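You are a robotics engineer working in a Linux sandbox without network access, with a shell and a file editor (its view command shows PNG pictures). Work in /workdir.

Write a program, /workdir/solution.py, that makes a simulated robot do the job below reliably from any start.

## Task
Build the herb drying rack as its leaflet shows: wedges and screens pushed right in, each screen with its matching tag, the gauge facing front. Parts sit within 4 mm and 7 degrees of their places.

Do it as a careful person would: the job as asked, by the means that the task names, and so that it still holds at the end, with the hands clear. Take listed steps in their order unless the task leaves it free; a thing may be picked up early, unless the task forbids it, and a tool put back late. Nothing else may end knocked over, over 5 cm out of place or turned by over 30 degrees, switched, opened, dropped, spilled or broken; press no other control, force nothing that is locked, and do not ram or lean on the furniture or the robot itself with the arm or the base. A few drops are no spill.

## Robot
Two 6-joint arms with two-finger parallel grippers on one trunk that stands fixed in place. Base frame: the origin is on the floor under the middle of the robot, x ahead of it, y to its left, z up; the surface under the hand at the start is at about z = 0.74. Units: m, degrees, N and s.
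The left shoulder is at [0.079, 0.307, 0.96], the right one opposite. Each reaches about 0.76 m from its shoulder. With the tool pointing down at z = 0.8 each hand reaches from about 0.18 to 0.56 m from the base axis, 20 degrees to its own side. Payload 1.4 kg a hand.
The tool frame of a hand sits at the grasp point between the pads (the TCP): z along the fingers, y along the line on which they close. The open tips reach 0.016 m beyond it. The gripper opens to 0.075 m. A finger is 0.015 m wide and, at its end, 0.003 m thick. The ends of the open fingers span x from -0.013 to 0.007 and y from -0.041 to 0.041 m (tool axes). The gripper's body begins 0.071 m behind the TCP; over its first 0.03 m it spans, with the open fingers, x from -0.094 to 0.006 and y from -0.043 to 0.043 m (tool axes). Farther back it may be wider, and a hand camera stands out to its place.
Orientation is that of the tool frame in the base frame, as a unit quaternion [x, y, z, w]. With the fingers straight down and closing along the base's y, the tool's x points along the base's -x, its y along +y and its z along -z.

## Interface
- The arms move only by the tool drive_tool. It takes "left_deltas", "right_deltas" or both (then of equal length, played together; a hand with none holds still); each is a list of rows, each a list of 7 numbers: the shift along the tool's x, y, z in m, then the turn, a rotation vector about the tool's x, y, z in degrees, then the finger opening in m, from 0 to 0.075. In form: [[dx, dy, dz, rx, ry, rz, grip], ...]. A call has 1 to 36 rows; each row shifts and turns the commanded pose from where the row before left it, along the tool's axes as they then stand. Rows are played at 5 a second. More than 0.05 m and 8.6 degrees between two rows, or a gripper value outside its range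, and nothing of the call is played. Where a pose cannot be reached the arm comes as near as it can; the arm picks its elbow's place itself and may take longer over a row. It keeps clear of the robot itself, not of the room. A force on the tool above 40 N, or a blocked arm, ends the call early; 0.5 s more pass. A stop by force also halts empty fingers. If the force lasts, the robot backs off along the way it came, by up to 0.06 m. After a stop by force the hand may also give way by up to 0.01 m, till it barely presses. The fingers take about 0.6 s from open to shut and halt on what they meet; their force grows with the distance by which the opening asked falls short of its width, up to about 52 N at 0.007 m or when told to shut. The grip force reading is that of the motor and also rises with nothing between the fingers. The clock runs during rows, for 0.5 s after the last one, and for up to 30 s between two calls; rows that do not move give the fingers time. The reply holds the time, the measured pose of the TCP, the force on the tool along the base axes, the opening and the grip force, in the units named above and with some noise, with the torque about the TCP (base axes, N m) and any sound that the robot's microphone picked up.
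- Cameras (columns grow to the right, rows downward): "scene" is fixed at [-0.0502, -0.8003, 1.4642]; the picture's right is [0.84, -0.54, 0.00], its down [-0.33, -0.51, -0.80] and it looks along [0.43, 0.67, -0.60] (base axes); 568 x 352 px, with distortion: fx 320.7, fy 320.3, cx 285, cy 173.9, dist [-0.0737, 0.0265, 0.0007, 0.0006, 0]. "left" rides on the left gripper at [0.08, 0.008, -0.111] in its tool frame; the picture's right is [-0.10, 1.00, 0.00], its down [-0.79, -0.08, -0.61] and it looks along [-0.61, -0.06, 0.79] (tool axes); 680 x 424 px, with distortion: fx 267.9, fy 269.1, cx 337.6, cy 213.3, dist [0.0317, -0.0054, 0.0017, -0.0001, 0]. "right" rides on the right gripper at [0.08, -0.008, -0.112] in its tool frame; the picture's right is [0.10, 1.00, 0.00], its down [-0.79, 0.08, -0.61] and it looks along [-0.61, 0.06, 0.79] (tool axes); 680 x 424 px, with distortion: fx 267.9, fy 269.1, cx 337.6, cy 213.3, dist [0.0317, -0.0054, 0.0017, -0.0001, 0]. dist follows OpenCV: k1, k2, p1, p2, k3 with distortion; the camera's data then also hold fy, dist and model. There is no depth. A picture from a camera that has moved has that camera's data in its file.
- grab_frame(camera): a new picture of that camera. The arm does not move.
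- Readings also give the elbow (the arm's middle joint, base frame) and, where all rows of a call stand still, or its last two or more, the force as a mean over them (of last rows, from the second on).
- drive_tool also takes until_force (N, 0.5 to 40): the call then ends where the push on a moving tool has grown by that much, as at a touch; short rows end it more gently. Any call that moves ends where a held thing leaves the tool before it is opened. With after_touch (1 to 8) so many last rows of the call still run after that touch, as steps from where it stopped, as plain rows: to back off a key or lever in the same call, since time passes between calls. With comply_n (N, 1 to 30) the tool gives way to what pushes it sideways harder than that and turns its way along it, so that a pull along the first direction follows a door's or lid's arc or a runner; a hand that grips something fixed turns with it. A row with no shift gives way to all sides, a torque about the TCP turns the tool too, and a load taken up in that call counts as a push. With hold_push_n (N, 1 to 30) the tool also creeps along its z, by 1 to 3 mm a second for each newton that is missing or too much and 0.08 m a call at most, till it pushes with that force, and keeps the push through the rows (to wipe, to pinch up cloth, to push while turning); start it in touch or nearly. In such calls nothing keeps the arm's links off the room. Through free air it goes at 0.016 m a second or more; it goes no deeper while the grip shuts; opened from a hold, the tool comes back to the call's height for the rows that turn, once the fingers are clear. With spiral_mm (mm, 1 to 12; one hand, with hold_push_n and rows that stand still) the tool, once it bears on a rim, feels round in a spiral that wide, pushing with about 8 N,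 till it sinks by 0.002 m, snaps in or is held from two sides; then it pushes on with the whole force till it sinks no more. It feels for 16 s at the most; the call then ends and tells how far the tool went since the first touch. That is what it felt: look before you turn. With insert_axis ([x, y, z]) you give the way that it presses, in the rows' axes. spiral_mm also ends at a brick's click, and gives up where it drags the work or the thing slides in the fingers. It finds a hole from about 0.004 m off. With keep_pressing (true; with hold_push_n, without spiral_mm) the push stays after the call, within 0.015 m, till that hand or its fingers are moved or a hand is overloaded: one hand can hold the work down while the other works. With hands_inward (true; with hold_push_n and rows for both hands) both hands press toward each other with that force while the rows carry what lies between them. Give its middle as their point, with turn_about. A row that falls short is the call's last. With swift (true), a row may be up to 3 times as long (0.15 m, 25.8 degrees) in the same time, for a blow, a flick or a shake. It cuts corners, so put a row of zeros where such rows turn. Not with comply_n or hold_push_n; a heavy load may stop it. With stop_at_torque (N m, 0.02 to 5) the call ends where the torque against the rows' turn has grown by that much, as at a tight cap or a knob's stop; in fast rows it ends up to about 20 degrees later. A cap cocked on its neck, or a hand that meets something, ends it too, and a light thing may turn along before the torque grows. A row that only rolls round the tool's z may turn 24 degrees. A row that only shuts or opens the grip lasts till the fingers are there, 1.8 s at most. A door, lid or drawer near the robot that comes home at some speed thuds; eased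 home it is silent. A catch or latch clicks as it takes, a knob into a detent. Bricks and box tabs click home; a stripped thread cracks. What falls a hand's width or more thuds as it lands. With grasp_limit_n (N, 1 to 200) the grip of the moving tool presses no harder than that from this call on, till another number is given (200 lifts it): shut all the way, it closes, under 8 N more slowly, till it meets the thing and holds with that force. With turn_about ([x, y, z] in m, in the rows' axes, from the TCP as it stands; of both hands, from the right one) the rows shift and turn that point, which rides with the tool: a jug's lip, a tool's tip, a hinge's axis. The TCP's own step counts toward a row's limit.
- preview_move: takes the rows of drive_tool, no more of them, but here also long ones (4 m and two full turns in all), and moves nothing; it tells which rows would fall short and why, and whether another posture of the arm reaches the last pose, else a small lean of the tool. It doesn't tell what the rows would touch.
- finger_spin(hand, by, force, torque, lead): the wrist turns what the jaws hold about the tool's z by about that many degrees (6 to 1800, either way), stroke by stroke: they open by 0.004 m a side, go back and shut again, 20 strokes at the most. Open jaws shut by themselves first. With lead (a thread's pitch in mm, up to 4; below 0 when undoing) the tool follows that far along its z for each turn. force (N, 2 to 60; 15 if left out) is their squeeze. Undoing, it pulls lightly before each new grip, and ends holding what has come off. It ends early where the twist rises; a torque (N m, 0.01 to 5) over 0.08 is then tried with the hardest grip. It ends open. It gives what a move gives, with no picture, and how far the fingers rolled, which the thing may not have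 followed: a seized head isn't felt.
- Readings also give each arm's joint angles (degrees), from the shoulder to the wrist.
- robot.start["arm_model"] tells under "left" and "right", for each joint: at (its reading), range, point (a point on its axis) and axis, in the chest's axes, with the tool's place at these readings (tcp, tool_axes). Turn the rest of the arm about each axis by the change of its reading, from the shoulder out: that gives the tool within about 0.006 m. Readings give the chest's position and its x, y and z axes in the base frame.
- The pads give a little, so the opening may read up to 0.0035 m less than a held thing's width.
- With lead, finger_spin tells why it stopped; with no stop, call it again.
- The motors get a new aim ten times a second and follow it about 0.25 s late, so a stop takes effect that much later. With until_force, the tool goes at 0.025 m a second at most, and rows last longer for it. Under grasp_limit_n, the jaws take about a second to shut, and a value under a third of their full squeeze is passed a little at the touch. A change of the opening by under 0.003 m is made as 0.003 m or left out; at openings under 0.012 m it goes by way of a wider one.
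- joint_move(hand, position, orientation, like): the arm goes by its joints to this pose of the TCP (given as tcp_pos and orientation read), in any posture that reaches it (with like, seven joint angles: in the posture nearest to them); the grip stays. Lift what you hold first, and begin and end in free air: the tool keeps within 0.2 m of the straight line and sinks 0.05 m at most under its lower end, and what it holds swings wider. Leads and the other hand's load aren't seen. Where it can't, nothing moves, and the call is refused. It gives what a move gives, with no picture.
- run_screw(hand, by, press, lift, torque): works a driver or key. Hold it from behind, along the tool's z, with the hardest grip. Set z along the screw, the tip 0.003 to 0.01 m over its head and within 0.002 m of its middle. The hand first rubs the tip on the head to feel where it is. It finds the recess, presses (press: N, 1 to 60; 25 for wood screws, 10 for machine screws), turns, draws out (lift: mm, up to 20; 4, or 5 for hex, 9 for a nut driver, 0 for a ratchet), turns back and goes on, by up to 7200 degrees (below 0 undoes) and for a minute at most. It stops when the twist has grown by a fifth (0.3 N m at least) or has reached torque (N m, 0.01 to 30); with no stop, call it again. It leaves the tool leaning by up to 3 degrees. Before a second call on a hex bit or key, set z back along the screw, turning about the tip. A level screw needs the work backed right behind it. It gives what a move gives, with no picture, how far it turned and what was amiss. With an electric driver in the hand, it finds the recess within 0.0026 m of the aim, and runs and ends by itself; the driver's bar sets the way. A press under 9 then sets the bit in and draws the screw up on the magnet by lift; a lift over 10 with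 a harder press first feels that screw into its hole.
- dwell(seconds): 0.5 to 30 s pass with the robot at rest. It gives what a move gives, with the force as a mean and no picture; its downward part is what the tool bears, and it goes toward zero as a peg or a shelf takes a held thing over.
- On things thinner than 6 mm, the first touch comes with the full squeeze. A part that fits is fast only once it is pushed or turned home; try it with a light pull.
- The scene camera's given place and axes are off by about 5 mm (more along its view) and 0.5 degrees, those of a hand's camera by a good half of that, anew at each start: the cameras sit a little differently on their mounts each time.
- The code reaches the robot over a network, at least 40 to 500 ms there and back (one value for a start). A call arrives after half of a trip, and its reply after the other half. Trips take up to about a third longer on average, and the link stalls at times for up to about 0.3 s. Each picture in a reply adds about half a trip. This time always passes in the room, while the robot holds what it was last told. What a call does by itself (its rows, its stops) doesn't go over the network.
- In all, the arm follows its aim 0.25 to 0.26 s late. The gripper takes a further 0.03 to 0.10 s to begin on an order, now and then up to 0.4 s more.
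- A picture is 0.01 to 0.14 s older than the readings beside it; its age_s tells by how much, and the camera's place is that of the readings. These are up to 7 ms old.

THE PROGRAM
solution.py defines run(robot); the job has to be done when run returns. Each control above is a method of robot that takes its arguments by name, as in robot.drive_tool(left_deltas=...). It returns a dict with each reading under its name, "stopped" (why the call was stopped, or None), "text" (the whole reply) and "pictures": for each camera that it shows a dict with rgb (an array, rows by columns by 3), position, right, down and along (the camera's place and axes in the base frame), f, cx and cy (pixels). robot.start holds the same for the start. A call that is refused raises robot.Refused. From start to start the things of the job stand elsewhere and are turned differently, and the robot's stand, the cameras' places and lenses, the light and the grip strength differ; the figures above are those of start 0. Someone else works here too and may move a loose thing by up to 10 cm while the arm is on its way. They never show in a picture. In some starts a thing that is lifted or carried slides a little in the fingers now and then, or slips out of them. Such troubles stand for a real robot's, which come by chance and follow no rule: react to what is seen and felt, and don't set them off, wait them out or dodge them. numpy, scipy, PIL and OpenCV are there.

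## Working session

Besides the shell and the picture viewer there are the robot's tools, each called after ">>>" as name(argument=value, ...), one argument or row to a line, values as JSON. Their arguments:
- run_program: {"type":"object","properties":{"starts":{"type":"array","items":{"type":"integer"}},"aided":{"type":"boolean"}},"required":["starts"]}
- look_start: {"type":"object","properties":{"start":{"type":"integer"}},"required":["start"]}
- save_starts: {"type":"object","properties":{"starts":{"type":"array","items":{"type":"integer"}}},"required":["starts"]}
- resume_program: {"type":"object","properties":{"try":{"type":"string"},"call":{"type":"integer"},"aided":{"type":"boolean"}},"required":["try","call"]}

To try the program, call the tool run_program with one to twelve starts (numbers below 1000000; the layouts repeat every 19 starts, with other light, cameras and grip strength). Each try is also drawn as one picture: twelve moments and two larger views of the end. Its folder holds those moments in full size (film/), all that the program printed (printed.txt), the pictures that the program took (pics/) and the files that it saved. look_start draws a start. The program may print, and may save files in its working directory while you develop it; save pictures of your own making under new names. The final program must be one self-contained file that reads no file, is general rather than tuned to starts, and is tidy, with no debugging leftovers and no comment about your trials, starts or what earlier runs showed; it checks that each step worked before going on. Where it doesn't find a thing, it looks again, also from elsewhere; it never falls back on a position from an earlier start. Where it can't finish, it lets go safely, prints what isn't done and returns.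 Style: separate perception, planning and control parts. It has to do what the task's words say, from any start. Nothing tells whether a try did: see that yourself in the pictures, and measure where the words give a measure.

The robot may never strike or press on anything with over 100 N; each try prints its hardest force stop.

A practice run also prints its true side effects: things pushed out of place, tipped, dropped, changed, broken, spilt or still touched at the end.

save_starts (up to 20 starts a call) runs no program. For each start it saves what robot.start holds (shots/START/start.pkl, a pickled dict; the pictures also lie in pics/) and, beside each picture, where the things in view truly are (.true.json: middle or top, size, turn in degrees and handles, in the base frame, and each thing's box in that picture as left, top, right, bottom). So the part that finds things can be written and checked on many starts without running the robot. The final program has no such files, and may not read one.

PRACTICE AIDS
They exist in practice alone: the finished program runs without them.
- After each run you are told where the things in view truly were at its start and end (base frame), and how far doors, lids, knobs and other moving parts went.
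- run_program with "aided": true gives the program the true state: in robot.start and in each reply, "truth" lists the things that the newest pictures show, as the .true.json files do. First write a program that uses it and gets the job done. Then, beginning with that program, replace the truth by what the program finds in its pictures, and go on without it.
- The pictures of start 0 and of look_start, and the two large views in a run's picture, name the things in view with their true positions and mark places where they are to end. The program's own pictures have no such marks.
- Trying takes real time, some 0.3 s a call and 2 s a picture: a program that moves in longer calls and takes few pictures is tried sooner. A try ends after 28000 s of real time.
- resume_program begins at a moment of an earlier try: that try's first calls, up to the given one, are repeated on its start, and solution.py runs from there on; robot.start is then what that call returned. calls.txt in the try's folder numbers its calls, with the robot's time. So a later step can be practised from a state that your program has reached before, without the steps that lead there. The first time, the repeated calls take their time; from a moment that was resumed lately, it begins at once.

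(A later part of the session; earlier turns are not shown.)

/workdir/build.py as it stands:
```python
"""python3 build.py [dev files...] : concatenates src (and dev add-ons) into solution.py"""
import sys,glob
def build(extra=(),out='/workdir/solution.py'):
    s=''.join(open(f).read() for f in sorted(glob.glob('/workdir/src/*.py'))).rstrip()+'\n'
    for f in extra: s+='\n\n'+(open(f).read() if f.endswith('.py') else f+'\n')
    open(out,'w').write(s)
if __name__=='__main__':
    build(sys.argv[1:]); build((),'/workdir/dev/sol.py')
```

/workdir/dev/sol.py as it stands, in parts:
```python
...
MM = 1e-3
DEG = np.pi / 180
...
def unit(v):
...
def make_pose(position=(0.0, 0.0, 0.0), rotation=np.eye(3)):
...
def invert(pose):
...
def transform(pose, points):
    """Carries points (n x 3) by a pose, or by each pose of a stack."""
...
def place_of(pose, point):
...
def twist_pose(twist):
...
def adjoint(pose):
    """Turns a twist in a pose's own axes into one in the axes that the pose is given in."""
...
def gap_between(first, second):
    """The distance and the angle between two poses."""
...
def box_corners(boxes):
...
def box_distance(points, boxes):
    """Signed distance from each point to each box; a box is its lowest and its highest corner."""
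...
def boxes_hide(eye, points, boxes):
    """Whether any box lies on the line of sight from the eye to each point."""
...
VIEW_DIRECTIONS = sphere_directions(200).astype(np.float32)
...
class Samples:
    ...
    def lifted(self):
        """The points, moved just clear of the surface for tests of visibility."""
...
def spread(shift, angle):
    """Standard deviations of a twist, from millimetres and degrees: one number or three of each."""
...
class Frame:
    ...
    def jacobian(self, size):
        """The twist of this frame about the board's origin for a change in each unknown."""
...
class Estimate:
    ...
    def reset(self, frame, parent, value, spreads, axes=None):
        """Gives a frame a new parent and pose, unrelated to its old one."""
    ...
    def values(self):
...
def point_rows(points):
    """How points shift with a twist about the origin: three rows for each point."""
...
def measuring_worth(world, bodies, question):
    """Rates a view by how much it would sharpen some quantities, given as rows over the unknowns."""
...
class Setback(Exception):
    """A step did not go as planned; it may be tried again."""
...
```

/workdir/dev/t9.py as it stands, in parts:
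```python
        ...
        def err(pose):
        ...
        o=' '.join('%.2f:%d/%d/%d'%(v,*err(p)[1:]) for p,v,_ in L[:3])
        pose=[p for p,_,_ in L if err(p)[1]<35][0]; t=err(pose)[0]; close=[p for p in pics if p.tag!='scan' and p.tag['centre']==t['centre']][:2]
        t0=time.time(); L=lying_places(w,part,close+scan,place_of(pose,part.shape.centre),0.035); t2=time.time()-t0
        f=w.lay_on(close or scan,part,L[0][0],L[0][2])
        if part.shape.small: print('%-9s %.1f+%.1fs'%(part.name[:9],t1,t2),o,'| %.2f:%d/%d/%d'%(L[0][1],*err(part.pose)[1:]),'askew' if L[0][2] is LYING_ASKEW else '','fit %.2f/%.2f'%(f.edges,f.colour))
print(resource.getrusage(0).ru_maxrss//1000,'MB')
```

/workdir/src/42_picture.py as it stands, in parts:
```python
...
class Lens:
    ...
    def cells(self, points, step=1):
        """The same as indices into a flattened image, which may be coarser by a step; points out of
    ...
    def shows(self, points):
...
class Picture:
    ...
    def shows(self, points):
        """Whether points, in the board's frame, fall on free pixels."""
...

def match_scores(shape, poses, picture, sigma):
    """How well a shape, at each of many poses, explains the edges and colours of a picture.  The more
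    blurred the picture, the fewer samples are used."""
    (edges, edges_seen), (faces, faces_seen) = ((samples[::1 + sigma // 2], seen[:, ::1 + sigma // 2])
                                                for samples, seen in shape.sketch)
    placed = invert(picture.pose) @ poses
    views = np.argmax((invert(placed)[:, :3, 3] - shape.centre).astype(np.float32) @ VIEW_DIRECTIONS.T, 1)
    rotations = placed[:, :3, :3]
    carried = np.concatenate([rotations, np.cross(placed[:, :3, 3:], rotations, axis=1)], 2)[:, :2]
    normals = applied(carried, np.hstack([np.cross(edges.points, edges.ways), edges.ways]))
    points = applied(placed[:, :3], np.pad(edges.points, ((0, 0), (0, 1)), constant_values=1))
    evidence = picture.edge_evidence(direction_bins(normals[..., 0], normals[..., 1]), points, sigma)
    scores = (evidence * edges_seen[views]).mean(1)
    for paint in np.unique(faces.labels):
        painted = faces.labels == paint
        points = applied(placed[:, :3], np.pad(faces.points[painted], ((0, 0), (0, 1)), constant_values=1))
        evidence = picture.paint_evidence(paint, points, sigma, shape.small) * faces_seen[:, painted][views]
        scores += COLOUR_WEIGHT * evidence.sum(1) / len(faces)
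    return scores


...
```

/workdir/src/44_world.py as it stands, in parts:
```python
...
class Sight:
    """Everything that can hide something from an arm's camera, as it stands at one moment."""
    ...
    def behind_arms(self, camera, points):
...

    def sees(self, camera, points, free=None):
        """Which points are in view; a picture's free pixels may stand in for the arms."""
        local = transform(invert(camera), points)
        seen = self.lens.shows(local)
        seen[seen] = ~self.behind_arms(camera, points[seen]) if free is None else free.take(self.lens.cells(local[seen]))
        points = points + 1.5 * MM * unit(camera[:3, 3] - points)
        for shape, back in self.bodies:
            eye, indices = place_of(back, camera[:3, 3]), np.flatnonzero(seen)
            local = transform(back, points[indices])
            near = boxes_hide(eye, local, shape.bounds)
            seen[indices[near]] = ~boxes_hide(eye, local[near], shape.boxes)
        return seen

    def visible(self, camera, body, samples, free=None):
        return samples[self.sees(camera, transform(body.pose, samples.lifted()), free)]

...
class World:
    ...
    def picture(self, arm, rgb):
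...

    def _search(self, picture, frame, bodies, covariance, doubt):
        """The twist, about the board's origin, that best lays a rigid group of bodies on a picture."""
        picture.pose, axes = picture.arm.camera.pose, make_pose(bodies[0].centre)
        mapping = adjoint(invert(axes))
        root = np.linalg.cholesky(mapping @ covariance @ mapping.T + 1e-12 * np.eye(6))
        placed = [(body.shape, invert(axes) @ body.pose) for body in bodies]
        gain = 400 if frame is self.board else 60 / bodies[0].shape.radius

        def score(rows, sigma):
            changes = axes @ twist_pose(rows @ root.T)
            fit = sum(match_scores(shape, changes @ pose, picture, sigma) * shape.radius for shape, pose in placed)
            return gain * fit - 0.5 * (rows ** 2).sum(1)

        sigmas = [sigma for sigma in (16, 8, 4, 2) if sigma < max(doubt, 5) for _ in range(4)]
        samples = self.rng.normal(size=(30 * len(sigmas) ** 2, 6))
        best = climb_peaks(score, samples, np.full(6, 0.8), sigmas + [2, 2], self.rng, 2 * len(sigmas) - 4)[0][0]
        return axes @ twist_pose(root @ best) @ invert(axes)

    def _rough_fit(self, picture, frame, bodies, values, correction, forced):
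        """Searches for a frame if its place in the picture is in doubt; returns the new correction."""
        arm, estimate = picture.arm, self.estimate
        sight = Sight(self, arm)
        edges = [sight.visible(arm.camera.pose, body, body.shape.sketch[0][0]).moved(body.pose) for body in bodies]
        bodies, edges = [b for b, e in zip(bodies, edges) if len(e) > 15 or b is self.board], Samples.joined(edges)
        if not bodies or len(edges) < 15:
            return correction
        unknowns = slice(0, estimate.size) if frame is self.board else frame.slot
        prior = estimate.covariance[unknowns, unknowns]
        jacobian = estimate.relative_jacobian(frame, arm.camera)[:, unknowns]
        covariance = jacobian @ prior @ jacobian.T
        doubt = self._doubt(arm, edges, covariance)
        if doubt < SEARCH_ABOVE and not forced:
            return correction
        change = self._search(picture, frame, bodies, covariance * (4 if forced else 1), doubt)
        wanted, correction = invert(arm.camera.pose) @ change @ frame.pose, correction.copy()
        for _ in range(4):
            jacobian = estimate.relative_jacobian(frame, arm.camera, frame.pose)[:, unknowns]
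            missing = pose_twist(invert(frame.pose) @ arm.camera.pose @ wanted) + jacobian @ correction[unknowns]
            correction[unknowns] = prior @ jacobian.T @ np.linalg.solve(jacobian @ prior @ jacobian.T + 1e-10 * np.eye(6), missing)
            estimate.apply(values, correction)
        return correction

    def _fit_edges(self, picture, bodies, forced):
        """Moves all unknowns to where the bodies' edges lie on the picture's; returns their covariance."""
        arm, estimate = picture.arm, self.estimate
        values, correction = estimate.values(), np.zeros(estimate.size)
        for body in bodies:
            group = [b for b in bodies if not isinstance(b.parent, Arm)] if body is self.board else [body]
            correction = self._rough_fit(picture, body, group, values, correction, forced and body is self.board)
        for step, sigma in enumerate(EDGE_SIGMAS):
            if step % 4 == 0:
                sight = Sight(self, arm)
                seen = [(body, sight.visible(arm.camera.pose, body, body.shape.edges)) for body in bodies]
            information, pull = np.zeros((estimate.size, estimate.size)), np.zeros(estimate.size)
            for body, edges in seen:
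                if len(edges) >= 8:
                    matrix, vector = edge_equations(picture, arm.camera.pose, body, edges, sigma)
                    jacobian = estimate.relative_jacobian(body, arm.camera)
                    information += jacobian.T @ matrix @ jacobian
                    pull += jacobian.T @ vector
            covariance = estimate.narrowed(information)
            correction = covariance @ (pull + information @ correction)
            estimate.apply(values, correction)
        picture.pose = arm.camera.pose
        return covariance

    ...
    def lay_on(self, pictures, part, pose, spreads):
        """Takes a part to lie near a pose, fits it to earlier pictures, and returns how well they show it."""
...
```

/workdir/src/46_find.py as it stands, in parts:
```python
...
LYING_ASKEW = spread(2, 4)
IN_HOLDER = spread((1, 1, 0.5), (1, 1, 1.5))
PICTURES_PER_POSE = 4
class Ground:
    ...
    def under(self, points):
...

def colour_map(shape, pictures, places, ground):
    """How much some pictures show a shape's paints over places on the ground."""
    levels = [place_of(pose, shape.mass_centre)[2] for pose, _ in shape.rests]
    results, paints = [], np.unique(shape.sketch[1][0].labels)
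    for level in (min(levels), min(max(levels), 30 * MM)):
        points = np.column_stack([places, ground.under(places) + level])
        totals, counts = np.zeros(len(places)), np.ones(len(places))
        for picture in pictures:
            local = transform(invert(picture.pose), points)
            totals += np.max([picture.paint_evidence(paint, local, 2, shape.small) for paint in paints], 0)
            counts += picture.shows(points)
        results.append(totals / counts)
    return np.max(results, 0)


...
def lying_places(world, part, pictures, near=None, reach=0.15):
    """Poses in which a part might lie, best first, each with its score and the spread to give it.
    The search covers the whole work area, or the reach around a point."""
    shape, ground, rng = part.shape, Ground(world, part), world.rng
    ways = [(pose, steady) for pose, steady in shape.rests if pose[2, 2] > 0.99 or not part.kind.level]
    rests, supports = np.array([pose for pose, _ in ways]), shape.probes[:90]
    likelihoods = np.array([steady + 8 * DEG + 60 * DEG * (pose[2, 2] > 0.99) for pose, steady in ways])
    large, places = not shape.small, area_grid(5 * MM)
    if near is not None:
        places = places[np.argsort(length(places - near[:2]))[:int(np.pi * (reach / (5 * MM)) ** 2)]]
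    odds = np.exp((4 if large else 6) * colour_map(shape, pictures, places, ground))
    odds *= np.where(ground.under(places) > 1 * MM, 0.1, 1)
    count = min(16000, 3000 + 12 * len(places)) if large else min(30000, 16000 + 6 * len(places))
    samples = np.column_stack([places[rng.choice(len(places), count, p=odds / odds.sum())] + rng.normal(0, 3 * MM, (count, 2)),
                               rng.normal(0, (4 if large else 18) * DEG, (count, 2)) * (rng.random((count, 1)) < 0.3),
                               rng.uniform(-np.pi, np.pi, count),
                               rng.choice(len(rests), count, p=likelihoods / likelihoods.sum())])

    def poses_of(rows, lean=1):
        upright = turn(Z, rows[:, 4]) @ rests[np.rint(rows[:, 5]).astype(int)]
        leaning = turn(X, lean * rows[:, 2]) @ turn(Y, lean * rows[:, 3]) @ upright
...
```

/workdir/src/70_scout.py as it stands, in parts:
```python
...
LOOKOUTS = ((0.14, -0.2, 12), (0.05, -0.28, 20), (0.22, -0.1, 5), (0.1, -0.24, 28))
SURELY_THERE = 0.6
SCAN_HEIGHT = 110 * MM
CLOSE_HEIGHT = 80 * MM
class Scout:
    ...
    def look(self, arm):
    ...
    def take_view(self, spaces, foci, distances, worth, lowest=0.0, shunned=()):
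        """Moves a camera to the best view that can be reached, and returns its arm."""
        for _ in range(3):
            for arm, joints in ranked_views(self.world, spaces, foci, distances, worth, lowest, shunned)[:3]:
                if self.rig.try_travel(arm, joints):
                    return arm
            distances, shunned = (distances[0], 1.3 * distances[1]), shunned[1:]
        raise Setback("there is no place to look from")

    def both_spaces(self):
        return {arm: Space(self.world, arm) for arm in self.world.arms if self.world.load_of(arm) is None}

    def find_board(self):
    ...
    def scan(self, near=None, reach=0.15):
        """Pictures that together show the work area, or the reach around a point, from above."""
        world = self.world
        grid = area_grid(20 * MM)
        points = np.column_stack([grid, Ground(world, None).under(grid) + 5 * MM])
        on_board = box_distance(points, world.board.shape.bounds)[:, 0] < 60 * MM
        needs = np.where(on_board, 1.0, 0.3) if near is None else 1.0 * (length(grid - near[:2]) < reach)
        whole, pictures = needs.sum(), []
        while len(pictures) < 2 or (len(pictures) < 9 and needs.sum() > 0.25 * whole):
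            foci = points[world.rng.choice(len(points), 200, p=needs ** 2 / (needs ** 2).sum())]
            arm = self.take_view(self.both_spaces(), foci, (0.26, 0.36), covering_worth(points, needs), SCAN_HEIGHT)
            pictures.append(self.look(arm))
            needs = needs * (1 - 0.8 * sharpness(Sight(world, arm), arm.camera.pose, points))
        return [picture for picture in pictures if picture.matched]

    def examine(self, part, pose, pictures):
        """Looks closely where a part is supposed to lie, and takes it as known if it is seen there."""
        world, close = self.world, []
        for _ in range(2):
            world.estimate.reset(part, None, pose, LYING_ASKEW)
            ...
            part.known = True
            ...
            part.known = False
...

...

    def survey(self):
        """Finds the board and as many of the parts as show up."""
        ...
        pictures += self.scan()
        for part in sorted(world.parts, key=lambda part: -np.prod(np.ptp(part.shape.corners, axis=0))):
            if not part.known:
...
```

View /workdir/v/a.png

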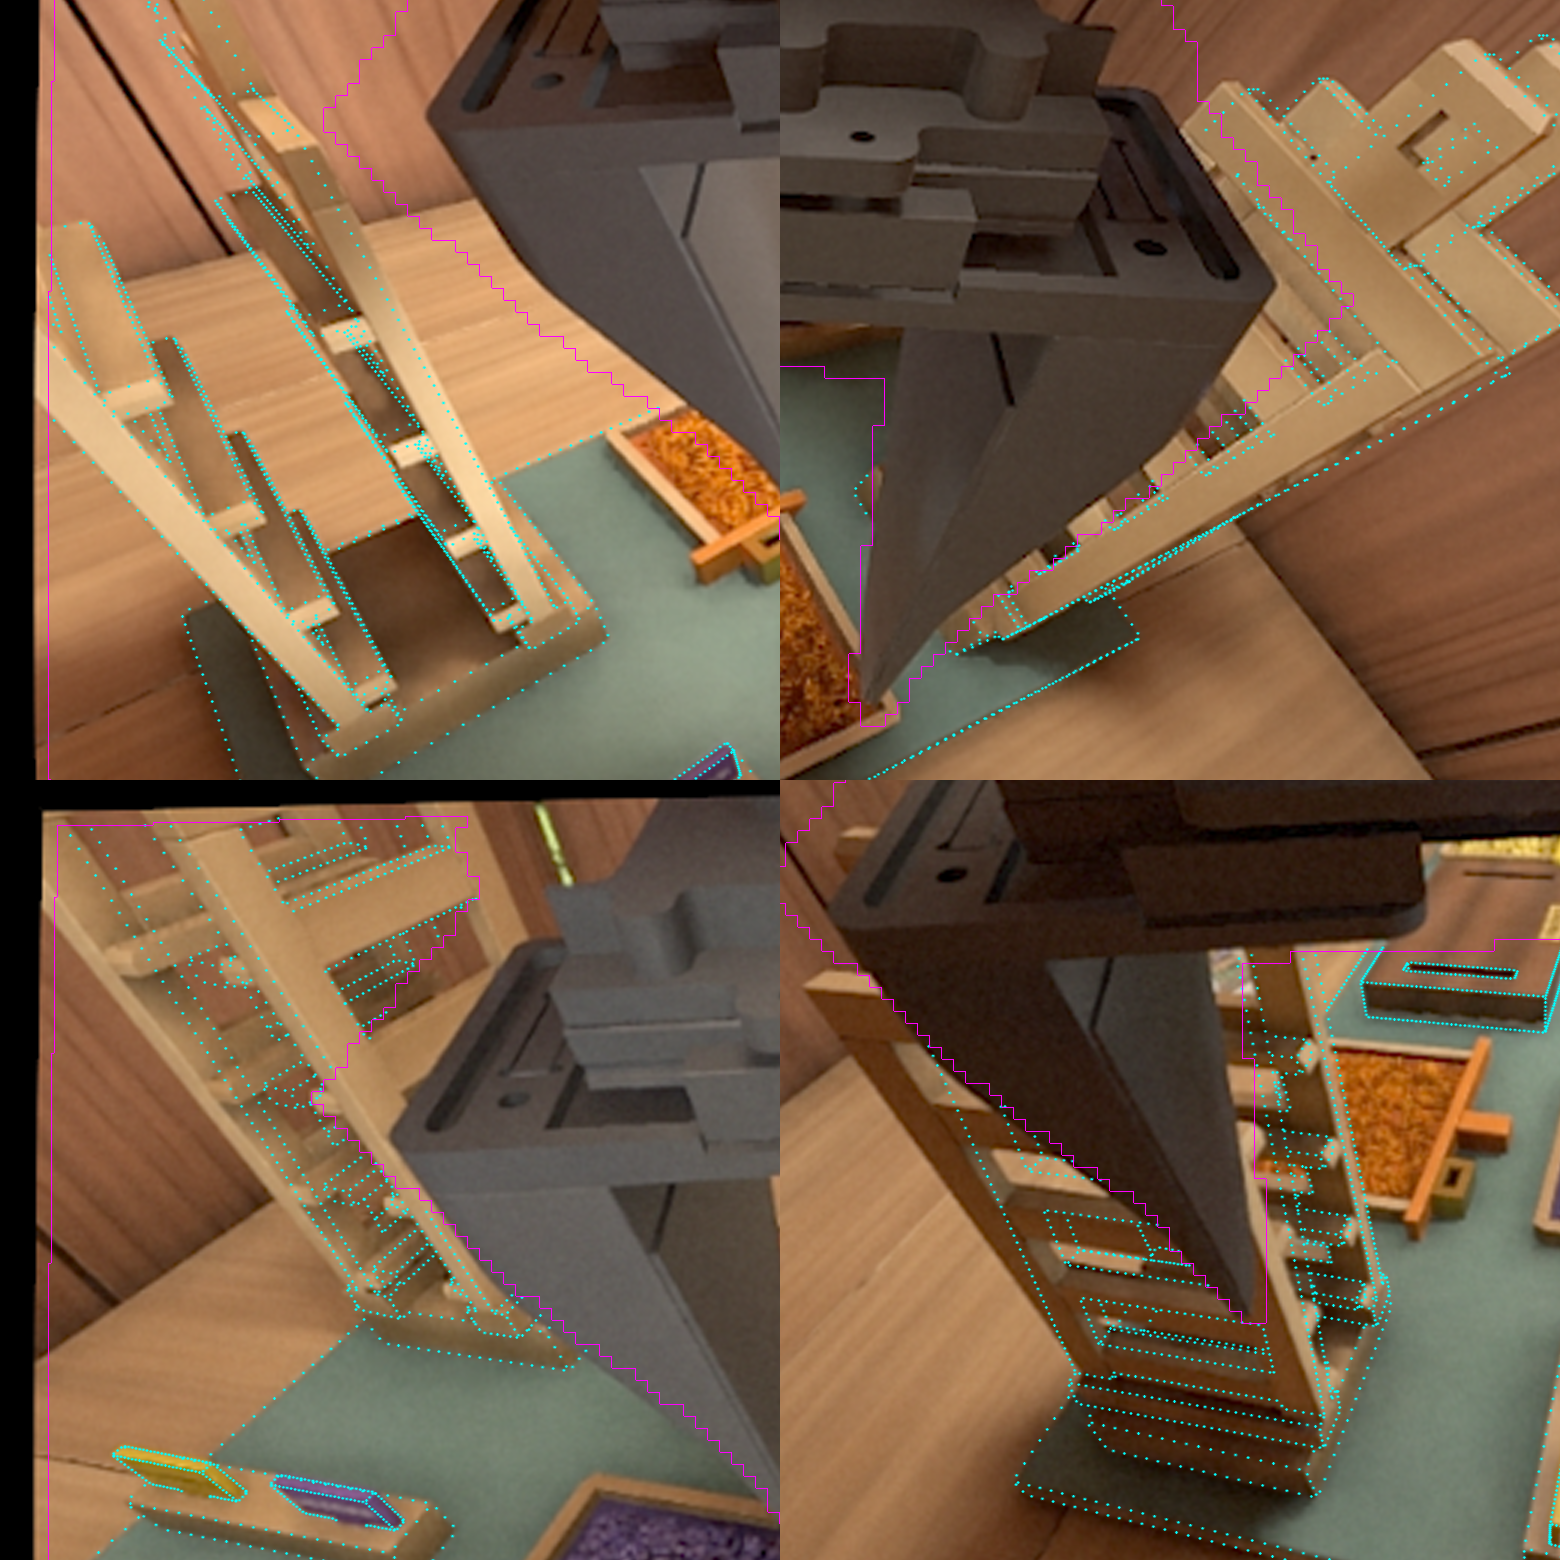

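```bash
cd /workdir && python3 - <<'EOF'
s=open('src/42_picture.py').read()
old=s[s.index("def match_scores"):s.index("    rotations = placed[:, :3, :3]")]
new='''def match_scores(shape, poses, picture, sigma, hidden=(False, False)):
    """How well a shape, at each of many poses, explains the edges and colours of a picture.  hidden
    marks edge and face samples to leave out.  The more blurred the picture, the fewer samples are used."""
    every = 1 + sigma // 2
    (edges, edges_seen), (faces, faces_seen) = ((samples[::every], (seen & ~np.asarray(out))[:, ::every])
                                                for (samples, seen), out in zip(shape.sketch, hidden))
    placed = invert(picture.pose) @ poses
    views = np.argmax((invert(placed)[:, :3, 3] - shape.centre).astype(np.float32) @ VIEW_DIRECTIONS.T, 1)
'''
s=s.replace(old,new)
open('src/42_picture.py','w').write(s)
s=open('src/44_world.py').read()
old=s[s.index("    def sees(self"):s.index("    def visible(self")]
new='''    def behind_bodies(self, camera, points):
        points, hidden = points + 1.5 * MM * unit(camera[:3, 3] - points), np.zeros(len(points), bool)
        for shape, back in self.bodies:
            eye, local = place_of(back, camera[:3, 3]), transform(back, points)
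            near = boxes_hide(eye, local, shape.bounds) & ~hidden
            hidden[near] = boxes_hide(eye, local[near], shape.boxes)
        return hidden

    def sees(self, camera, points, free=None):
        """Which points are in view; a picture's free pixels may stand in for the arms."""
        local = transform(invert(camera), points)
        seen = self.lens.shows(local)
        if seen.any():
            seen[seen] = ~self.behind_arms(camera, points[seen]) if free is None else free.take(self.lens.cells(local[seen]))
            seen[seen] = ~self.behind_bodies(camera, points[seen])
        return seen

'''
s=s.replace(old,new)
old=s[s.index("    def _search(self"):s.index("        sigmas = [sigma for sigma in (16")]
new='''    def _search(self, picture, sight, bodies, covariance, doubt):
        """The move, in the board's frame, that best lays a rigid group of bodies on a picture."""
        picture.pose, axes = picture.arm.camera.pose, make_pose(bodies[0].centre)
        mapping = adjoint(invert(axes))
        root = np.linalg.cholesky(mapping @ covariance @ mapping.T + 1e-12 * np.eye(6))
        placed = [(body.shape, invert(axes) @ body.pose,
                   [sight.behind_bodies(picture.pose, transform(body.pose, samples.lifted())) for samples, _ in body.shape.sketch])
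                  for body in bodies]
        gain = 400 if bodies[0] is self.board else 50 / bodies[0].shape.radius

        def score(rows, sigma):
            changes = axes @ twist_pose(rows @ root.T)
            fit = sum(match_scores(shape, changes @ pose, picture, sigma, hidden) * shape.radius for shape, pose, hidden in placed)
            return gain * fit - 0.5 * (rows ** 2).sum(1)

'''
s=s.replace(old,new).replace("self._search(picture, frame, bodies, covariance","self._search(picture, sight, bodies, covariance")
s=s.replace('''    def _rough_fit(self, picture, frame, bodies, values, correction, forced):
        """Searches for a frame if its place in the picture is in doubt; returns the new correction."""
        arm, estimate = picture.arm, self.estimate
        sight = Sight(self, arm)
''','''    def _rough_fit(self, picture, sight, bodies, values, correction, forced):
        """Searches for a group of bodies, led by the first, if its place in the picture is in doubt;
        returns the new correction."""
        arm, estimate, frame = picture.arm, self.estimate, bodies[0]
''').replace('''            correction = self._rough_fit(picture, body, group, values''','''            correction = self._rough_fit(picture, sight, group, values''')
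s=s.replace('''        values, correction = estimate.values(), np.zeros(estimate.size)
        for body in bodies:''','''        values, correction, sight = estimate.values(), np.zeros(estimate.size), Sight(self, arm)
        for body in bodies:''')
open('src/44_world.py','w').write(s)

s=open('src/46_find.py').read()
s=s.replace("IN_HOLDER = spread((1, 1, 0.5), (1, 1, 1.5))","IN_HOLDER = spread((0.8, 0.8, 0.4), (0.3, 0.3, 1))")
s=s.replace("likelihoods = np.array([steady + 8 * DEG + 60 * DEG * (pose[2, 2] > 0.99) for pose, steady in ways])",
"likelihoods = np.array([steady + 20 * DEG * shape.small + 40 * DEG * (pose[2, 2] > 0.99) for pose, steady in ways])")
s=s.replace("    odds *= np.where(ground.under(places) > 1 * MM, 0.1, 1)\n",
"    odds *= np.where(ground.under(places) > 1 * MM, 0.1, 1) * np.where(near_board(world, places), 1, 0.2)\n")
s=s.replace('''def colour_map(''','''def near_board(world, places):
    return (np.abs(places) < world.board.shape.bounds[0, 3:5] + 40 * MM).all(1)


def colour_map(''')
s=s.rstrip()+'''


def distinct_places(places, count, distance, angle=np.pi):
    """The first few places of a list that differ from each other by a distance or an angle."""
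    result = []
    for place in places:
        gaps = [gap_between(place[0], other[0]) for other in result]
        if len(result) < count and all(shift > distance or turned > angle for shift, turned in gaps):
            result.append(place)
    return result


def best_place(world, part, close, others, near):
    """Lays a part where it best explains some close pictures of the ground near a point; returns that fit."""
    part.known = False
    places = distinct_places(lying_places(world, part, close + others, near, 35 * MM), 4, 4 * MM, 12 * DEG)
    scores = [world.lay_on(close, part, pose, spreads).score + 0.3 * score for pose, score, spreads in places]
    pose, _, spreads = places[np.argmax(scores)]
    return world.lay_on(close, part, pose, spreads)


'''
open('src/46_find.py','w').write(s)

s=open('src/70_scout.py').read()
s=s.replace('''        on_board = box_distance(points, world.board.shape.bounds)[:, 0] < 60 * MM
        needs = np.where(on_board, 1.0, 0.3)''','''        needs = np.where(near_board(world, grid), 1.0, 0.3)''')
old=s[s.index("    def examine("):s.index("    def survey(")]
new='''    def view_of(self, part, shunned=(), arms=None):
        """Moves a camera to where it can best measure a part that lies somewhere; returns its arm."""
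        world = self.world
        question = point_rows(transform(part.pose, box_corners(part.shape.bounds))) @ part.jacobian(world.estimate.size)
        worth = measuring_worth(world, [part, world.board, world.base], question)
        spaces = {arm: space for arm, space in self.both_spaces().items() if arms is None or arm in arms}
        return self.take_view(spaces, part.centre, np.array([0.15, 0.2]) + part.shape.radius / 2, worth, CLOSE_HEIGHT, shunned)

    def examine(self, part, pose, pictures):
        """Looks closely where a part is supposed to lie, and takes it as known if it is seen there."""
        close = []
        while len(close) < 4:
            self.world.estimate.reset(part, None, pose, LYING_ASKEW)
            part.known = True
            arm = self.view_of(part, [picture.pose[:3, 3] for picture in close])
            part.known = False
            close.append(self.look(arm))
            fit = best_place(self.world, part, close, pictures, part.centre)
            pose, enough = part.pose, len(close) >= 1 + part.shape.small
            if fit.edges < HARDLY_THERE or (enough and fit.score > SURELY_THERE):
                break
        part.known = fit.edges > HARDLY_THERE and fit.score > LIKELY_THERE
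        return part.known

    def find(self, part, pictures, near=None, reach=0.15):
        """Tries the likeliest places for a part that some pictures suggest."""
        part.known = False
        places = lying_places(self.world, part, pictures, near, reach) if pictures else []
        return any(self.examine(part, pose, pictures) for pose, _, _ in distinct_places(places, 2, 50 * MM))

    def search(self, part):
        """Looks for a part that isn't where it was thought to be, in ever wider circles."""
        near, part.known = part.centre if part.known else None, False
        for arm in self.world.arms:
            self.rig.rise(arm)
        self.world.searching = True
        try:
            for reach in (0.13, 0.25, None, None) if near is not None else (None, None, None):
                centre = near if reach else None
                if self.find(part, self.scan(centre, reach), centre, reach):
                    return
        finally:
            self.world.searching = False
        raise Setback(f"the {part.name} was not found")

'''
s=s.replace(old,new).replace("SURELY_THERE = 0.6\n","SURELY_THERE, LIKELY_THERE, HARDLY_THERE = 0.85, 0.6, 0.3\n")
old=s[s.index("        for part in sorted(world.parts"):]
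new='''        for _ in range(3):
            missing = [part for part in world.parts if not part.known]
            missing.sort(key=lambda part: -np.prod(np.ptp(part.shape.corners, axis=0)))
            if all([self.find(part, pictures) for part in missing]):
                break
            pictures = self.scan()
        world.searching = False


'''
s=s.replace(old,new)
open('src/70_scout.py','w').write(s)
s=open('dev/t9.py').read()
old=s[s.index("        t0=time.time(); L=lying_places(w,part,close+scan"):s.index("print(resource")]
new='''        t0=time.time(); f=best_place(w,part,close or scan,scan if close else [],place_of(pose,part.shape.centre)); t2=time.time()-t0
        e=err(part.pose)[1:]
        if e[0]>2.5 or abs(e[1])>3 or abs(e[2])>3 or err(L[0][0])[1]>35 or f.score<.85: print('%-9s %.1f+%.1fs'%(part.name[:9],t1,t2),o,'| %d/%d/%d'%e,'fit %.2f/%.2f'%(f.edges,f.colour))
'''
s=s.replace(old,new).replace("        pose=[p for","        if not any(err(p)[1]<35 for p,_,_ in L): print('MISSED',part.name); continue\n        pose=[p for")
open('dev/t9.py','w').write(s)
EOF
python3 build.py; cd dev; export OMP_NUM_THREADS=1 OPENBLAS_NUM_THREADS=1
python3 t9.py 7 7 7 4 5 15 > ../v/o1 2>&1 & python3 t9.py 9 9 9 8 11 16 > ../v/o2 2>&1; wait; cat ../v/o1 ../v/o2
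```

```text
== start 7 9
wedge     1.5+1.0s 0.65:0/178/0 0.53:7/2/1 0.38:16/0/-90 | 0/177/2 fit 0.73/0.20
== start 7 9
wedge     1.3+0.9s 0.55:7/4/1 0.35:1/0/4 0.31:4/13/13 | 0/177/2 fit 0.72/0.20
== start 7 9
wedge     1.4+1.0s 0.58:1/178/-2 0.54:7/5/0 0.37:16/1/-89 | 23/178/-177 fit 0.80/-0.07
== start 4 9
== start 5 9
== start 15 9
wedge     1.0+1.0s 0.54:10/-2/0 0.49:0/0/0 0.48:25/6/47 | 10/-11/3 fit 0.48/0.27
436 MB
== start 9 9
== start 9 9
wedge     1.3+1.2s 0.39:18/178/92 0.39:17/-9/-97 0.39:3/-14/1 | 17/1/-90 fit 0.74/0.24
== start 9 9
== start 8 9
wedge     1.5+1.4s 0.42:0/0/1 0.40:2/175/-2 0.39:15/2/-90 | 1/0/0 fit 0.38/0.53
== start 11 10
== start 16 9
441 MB
```

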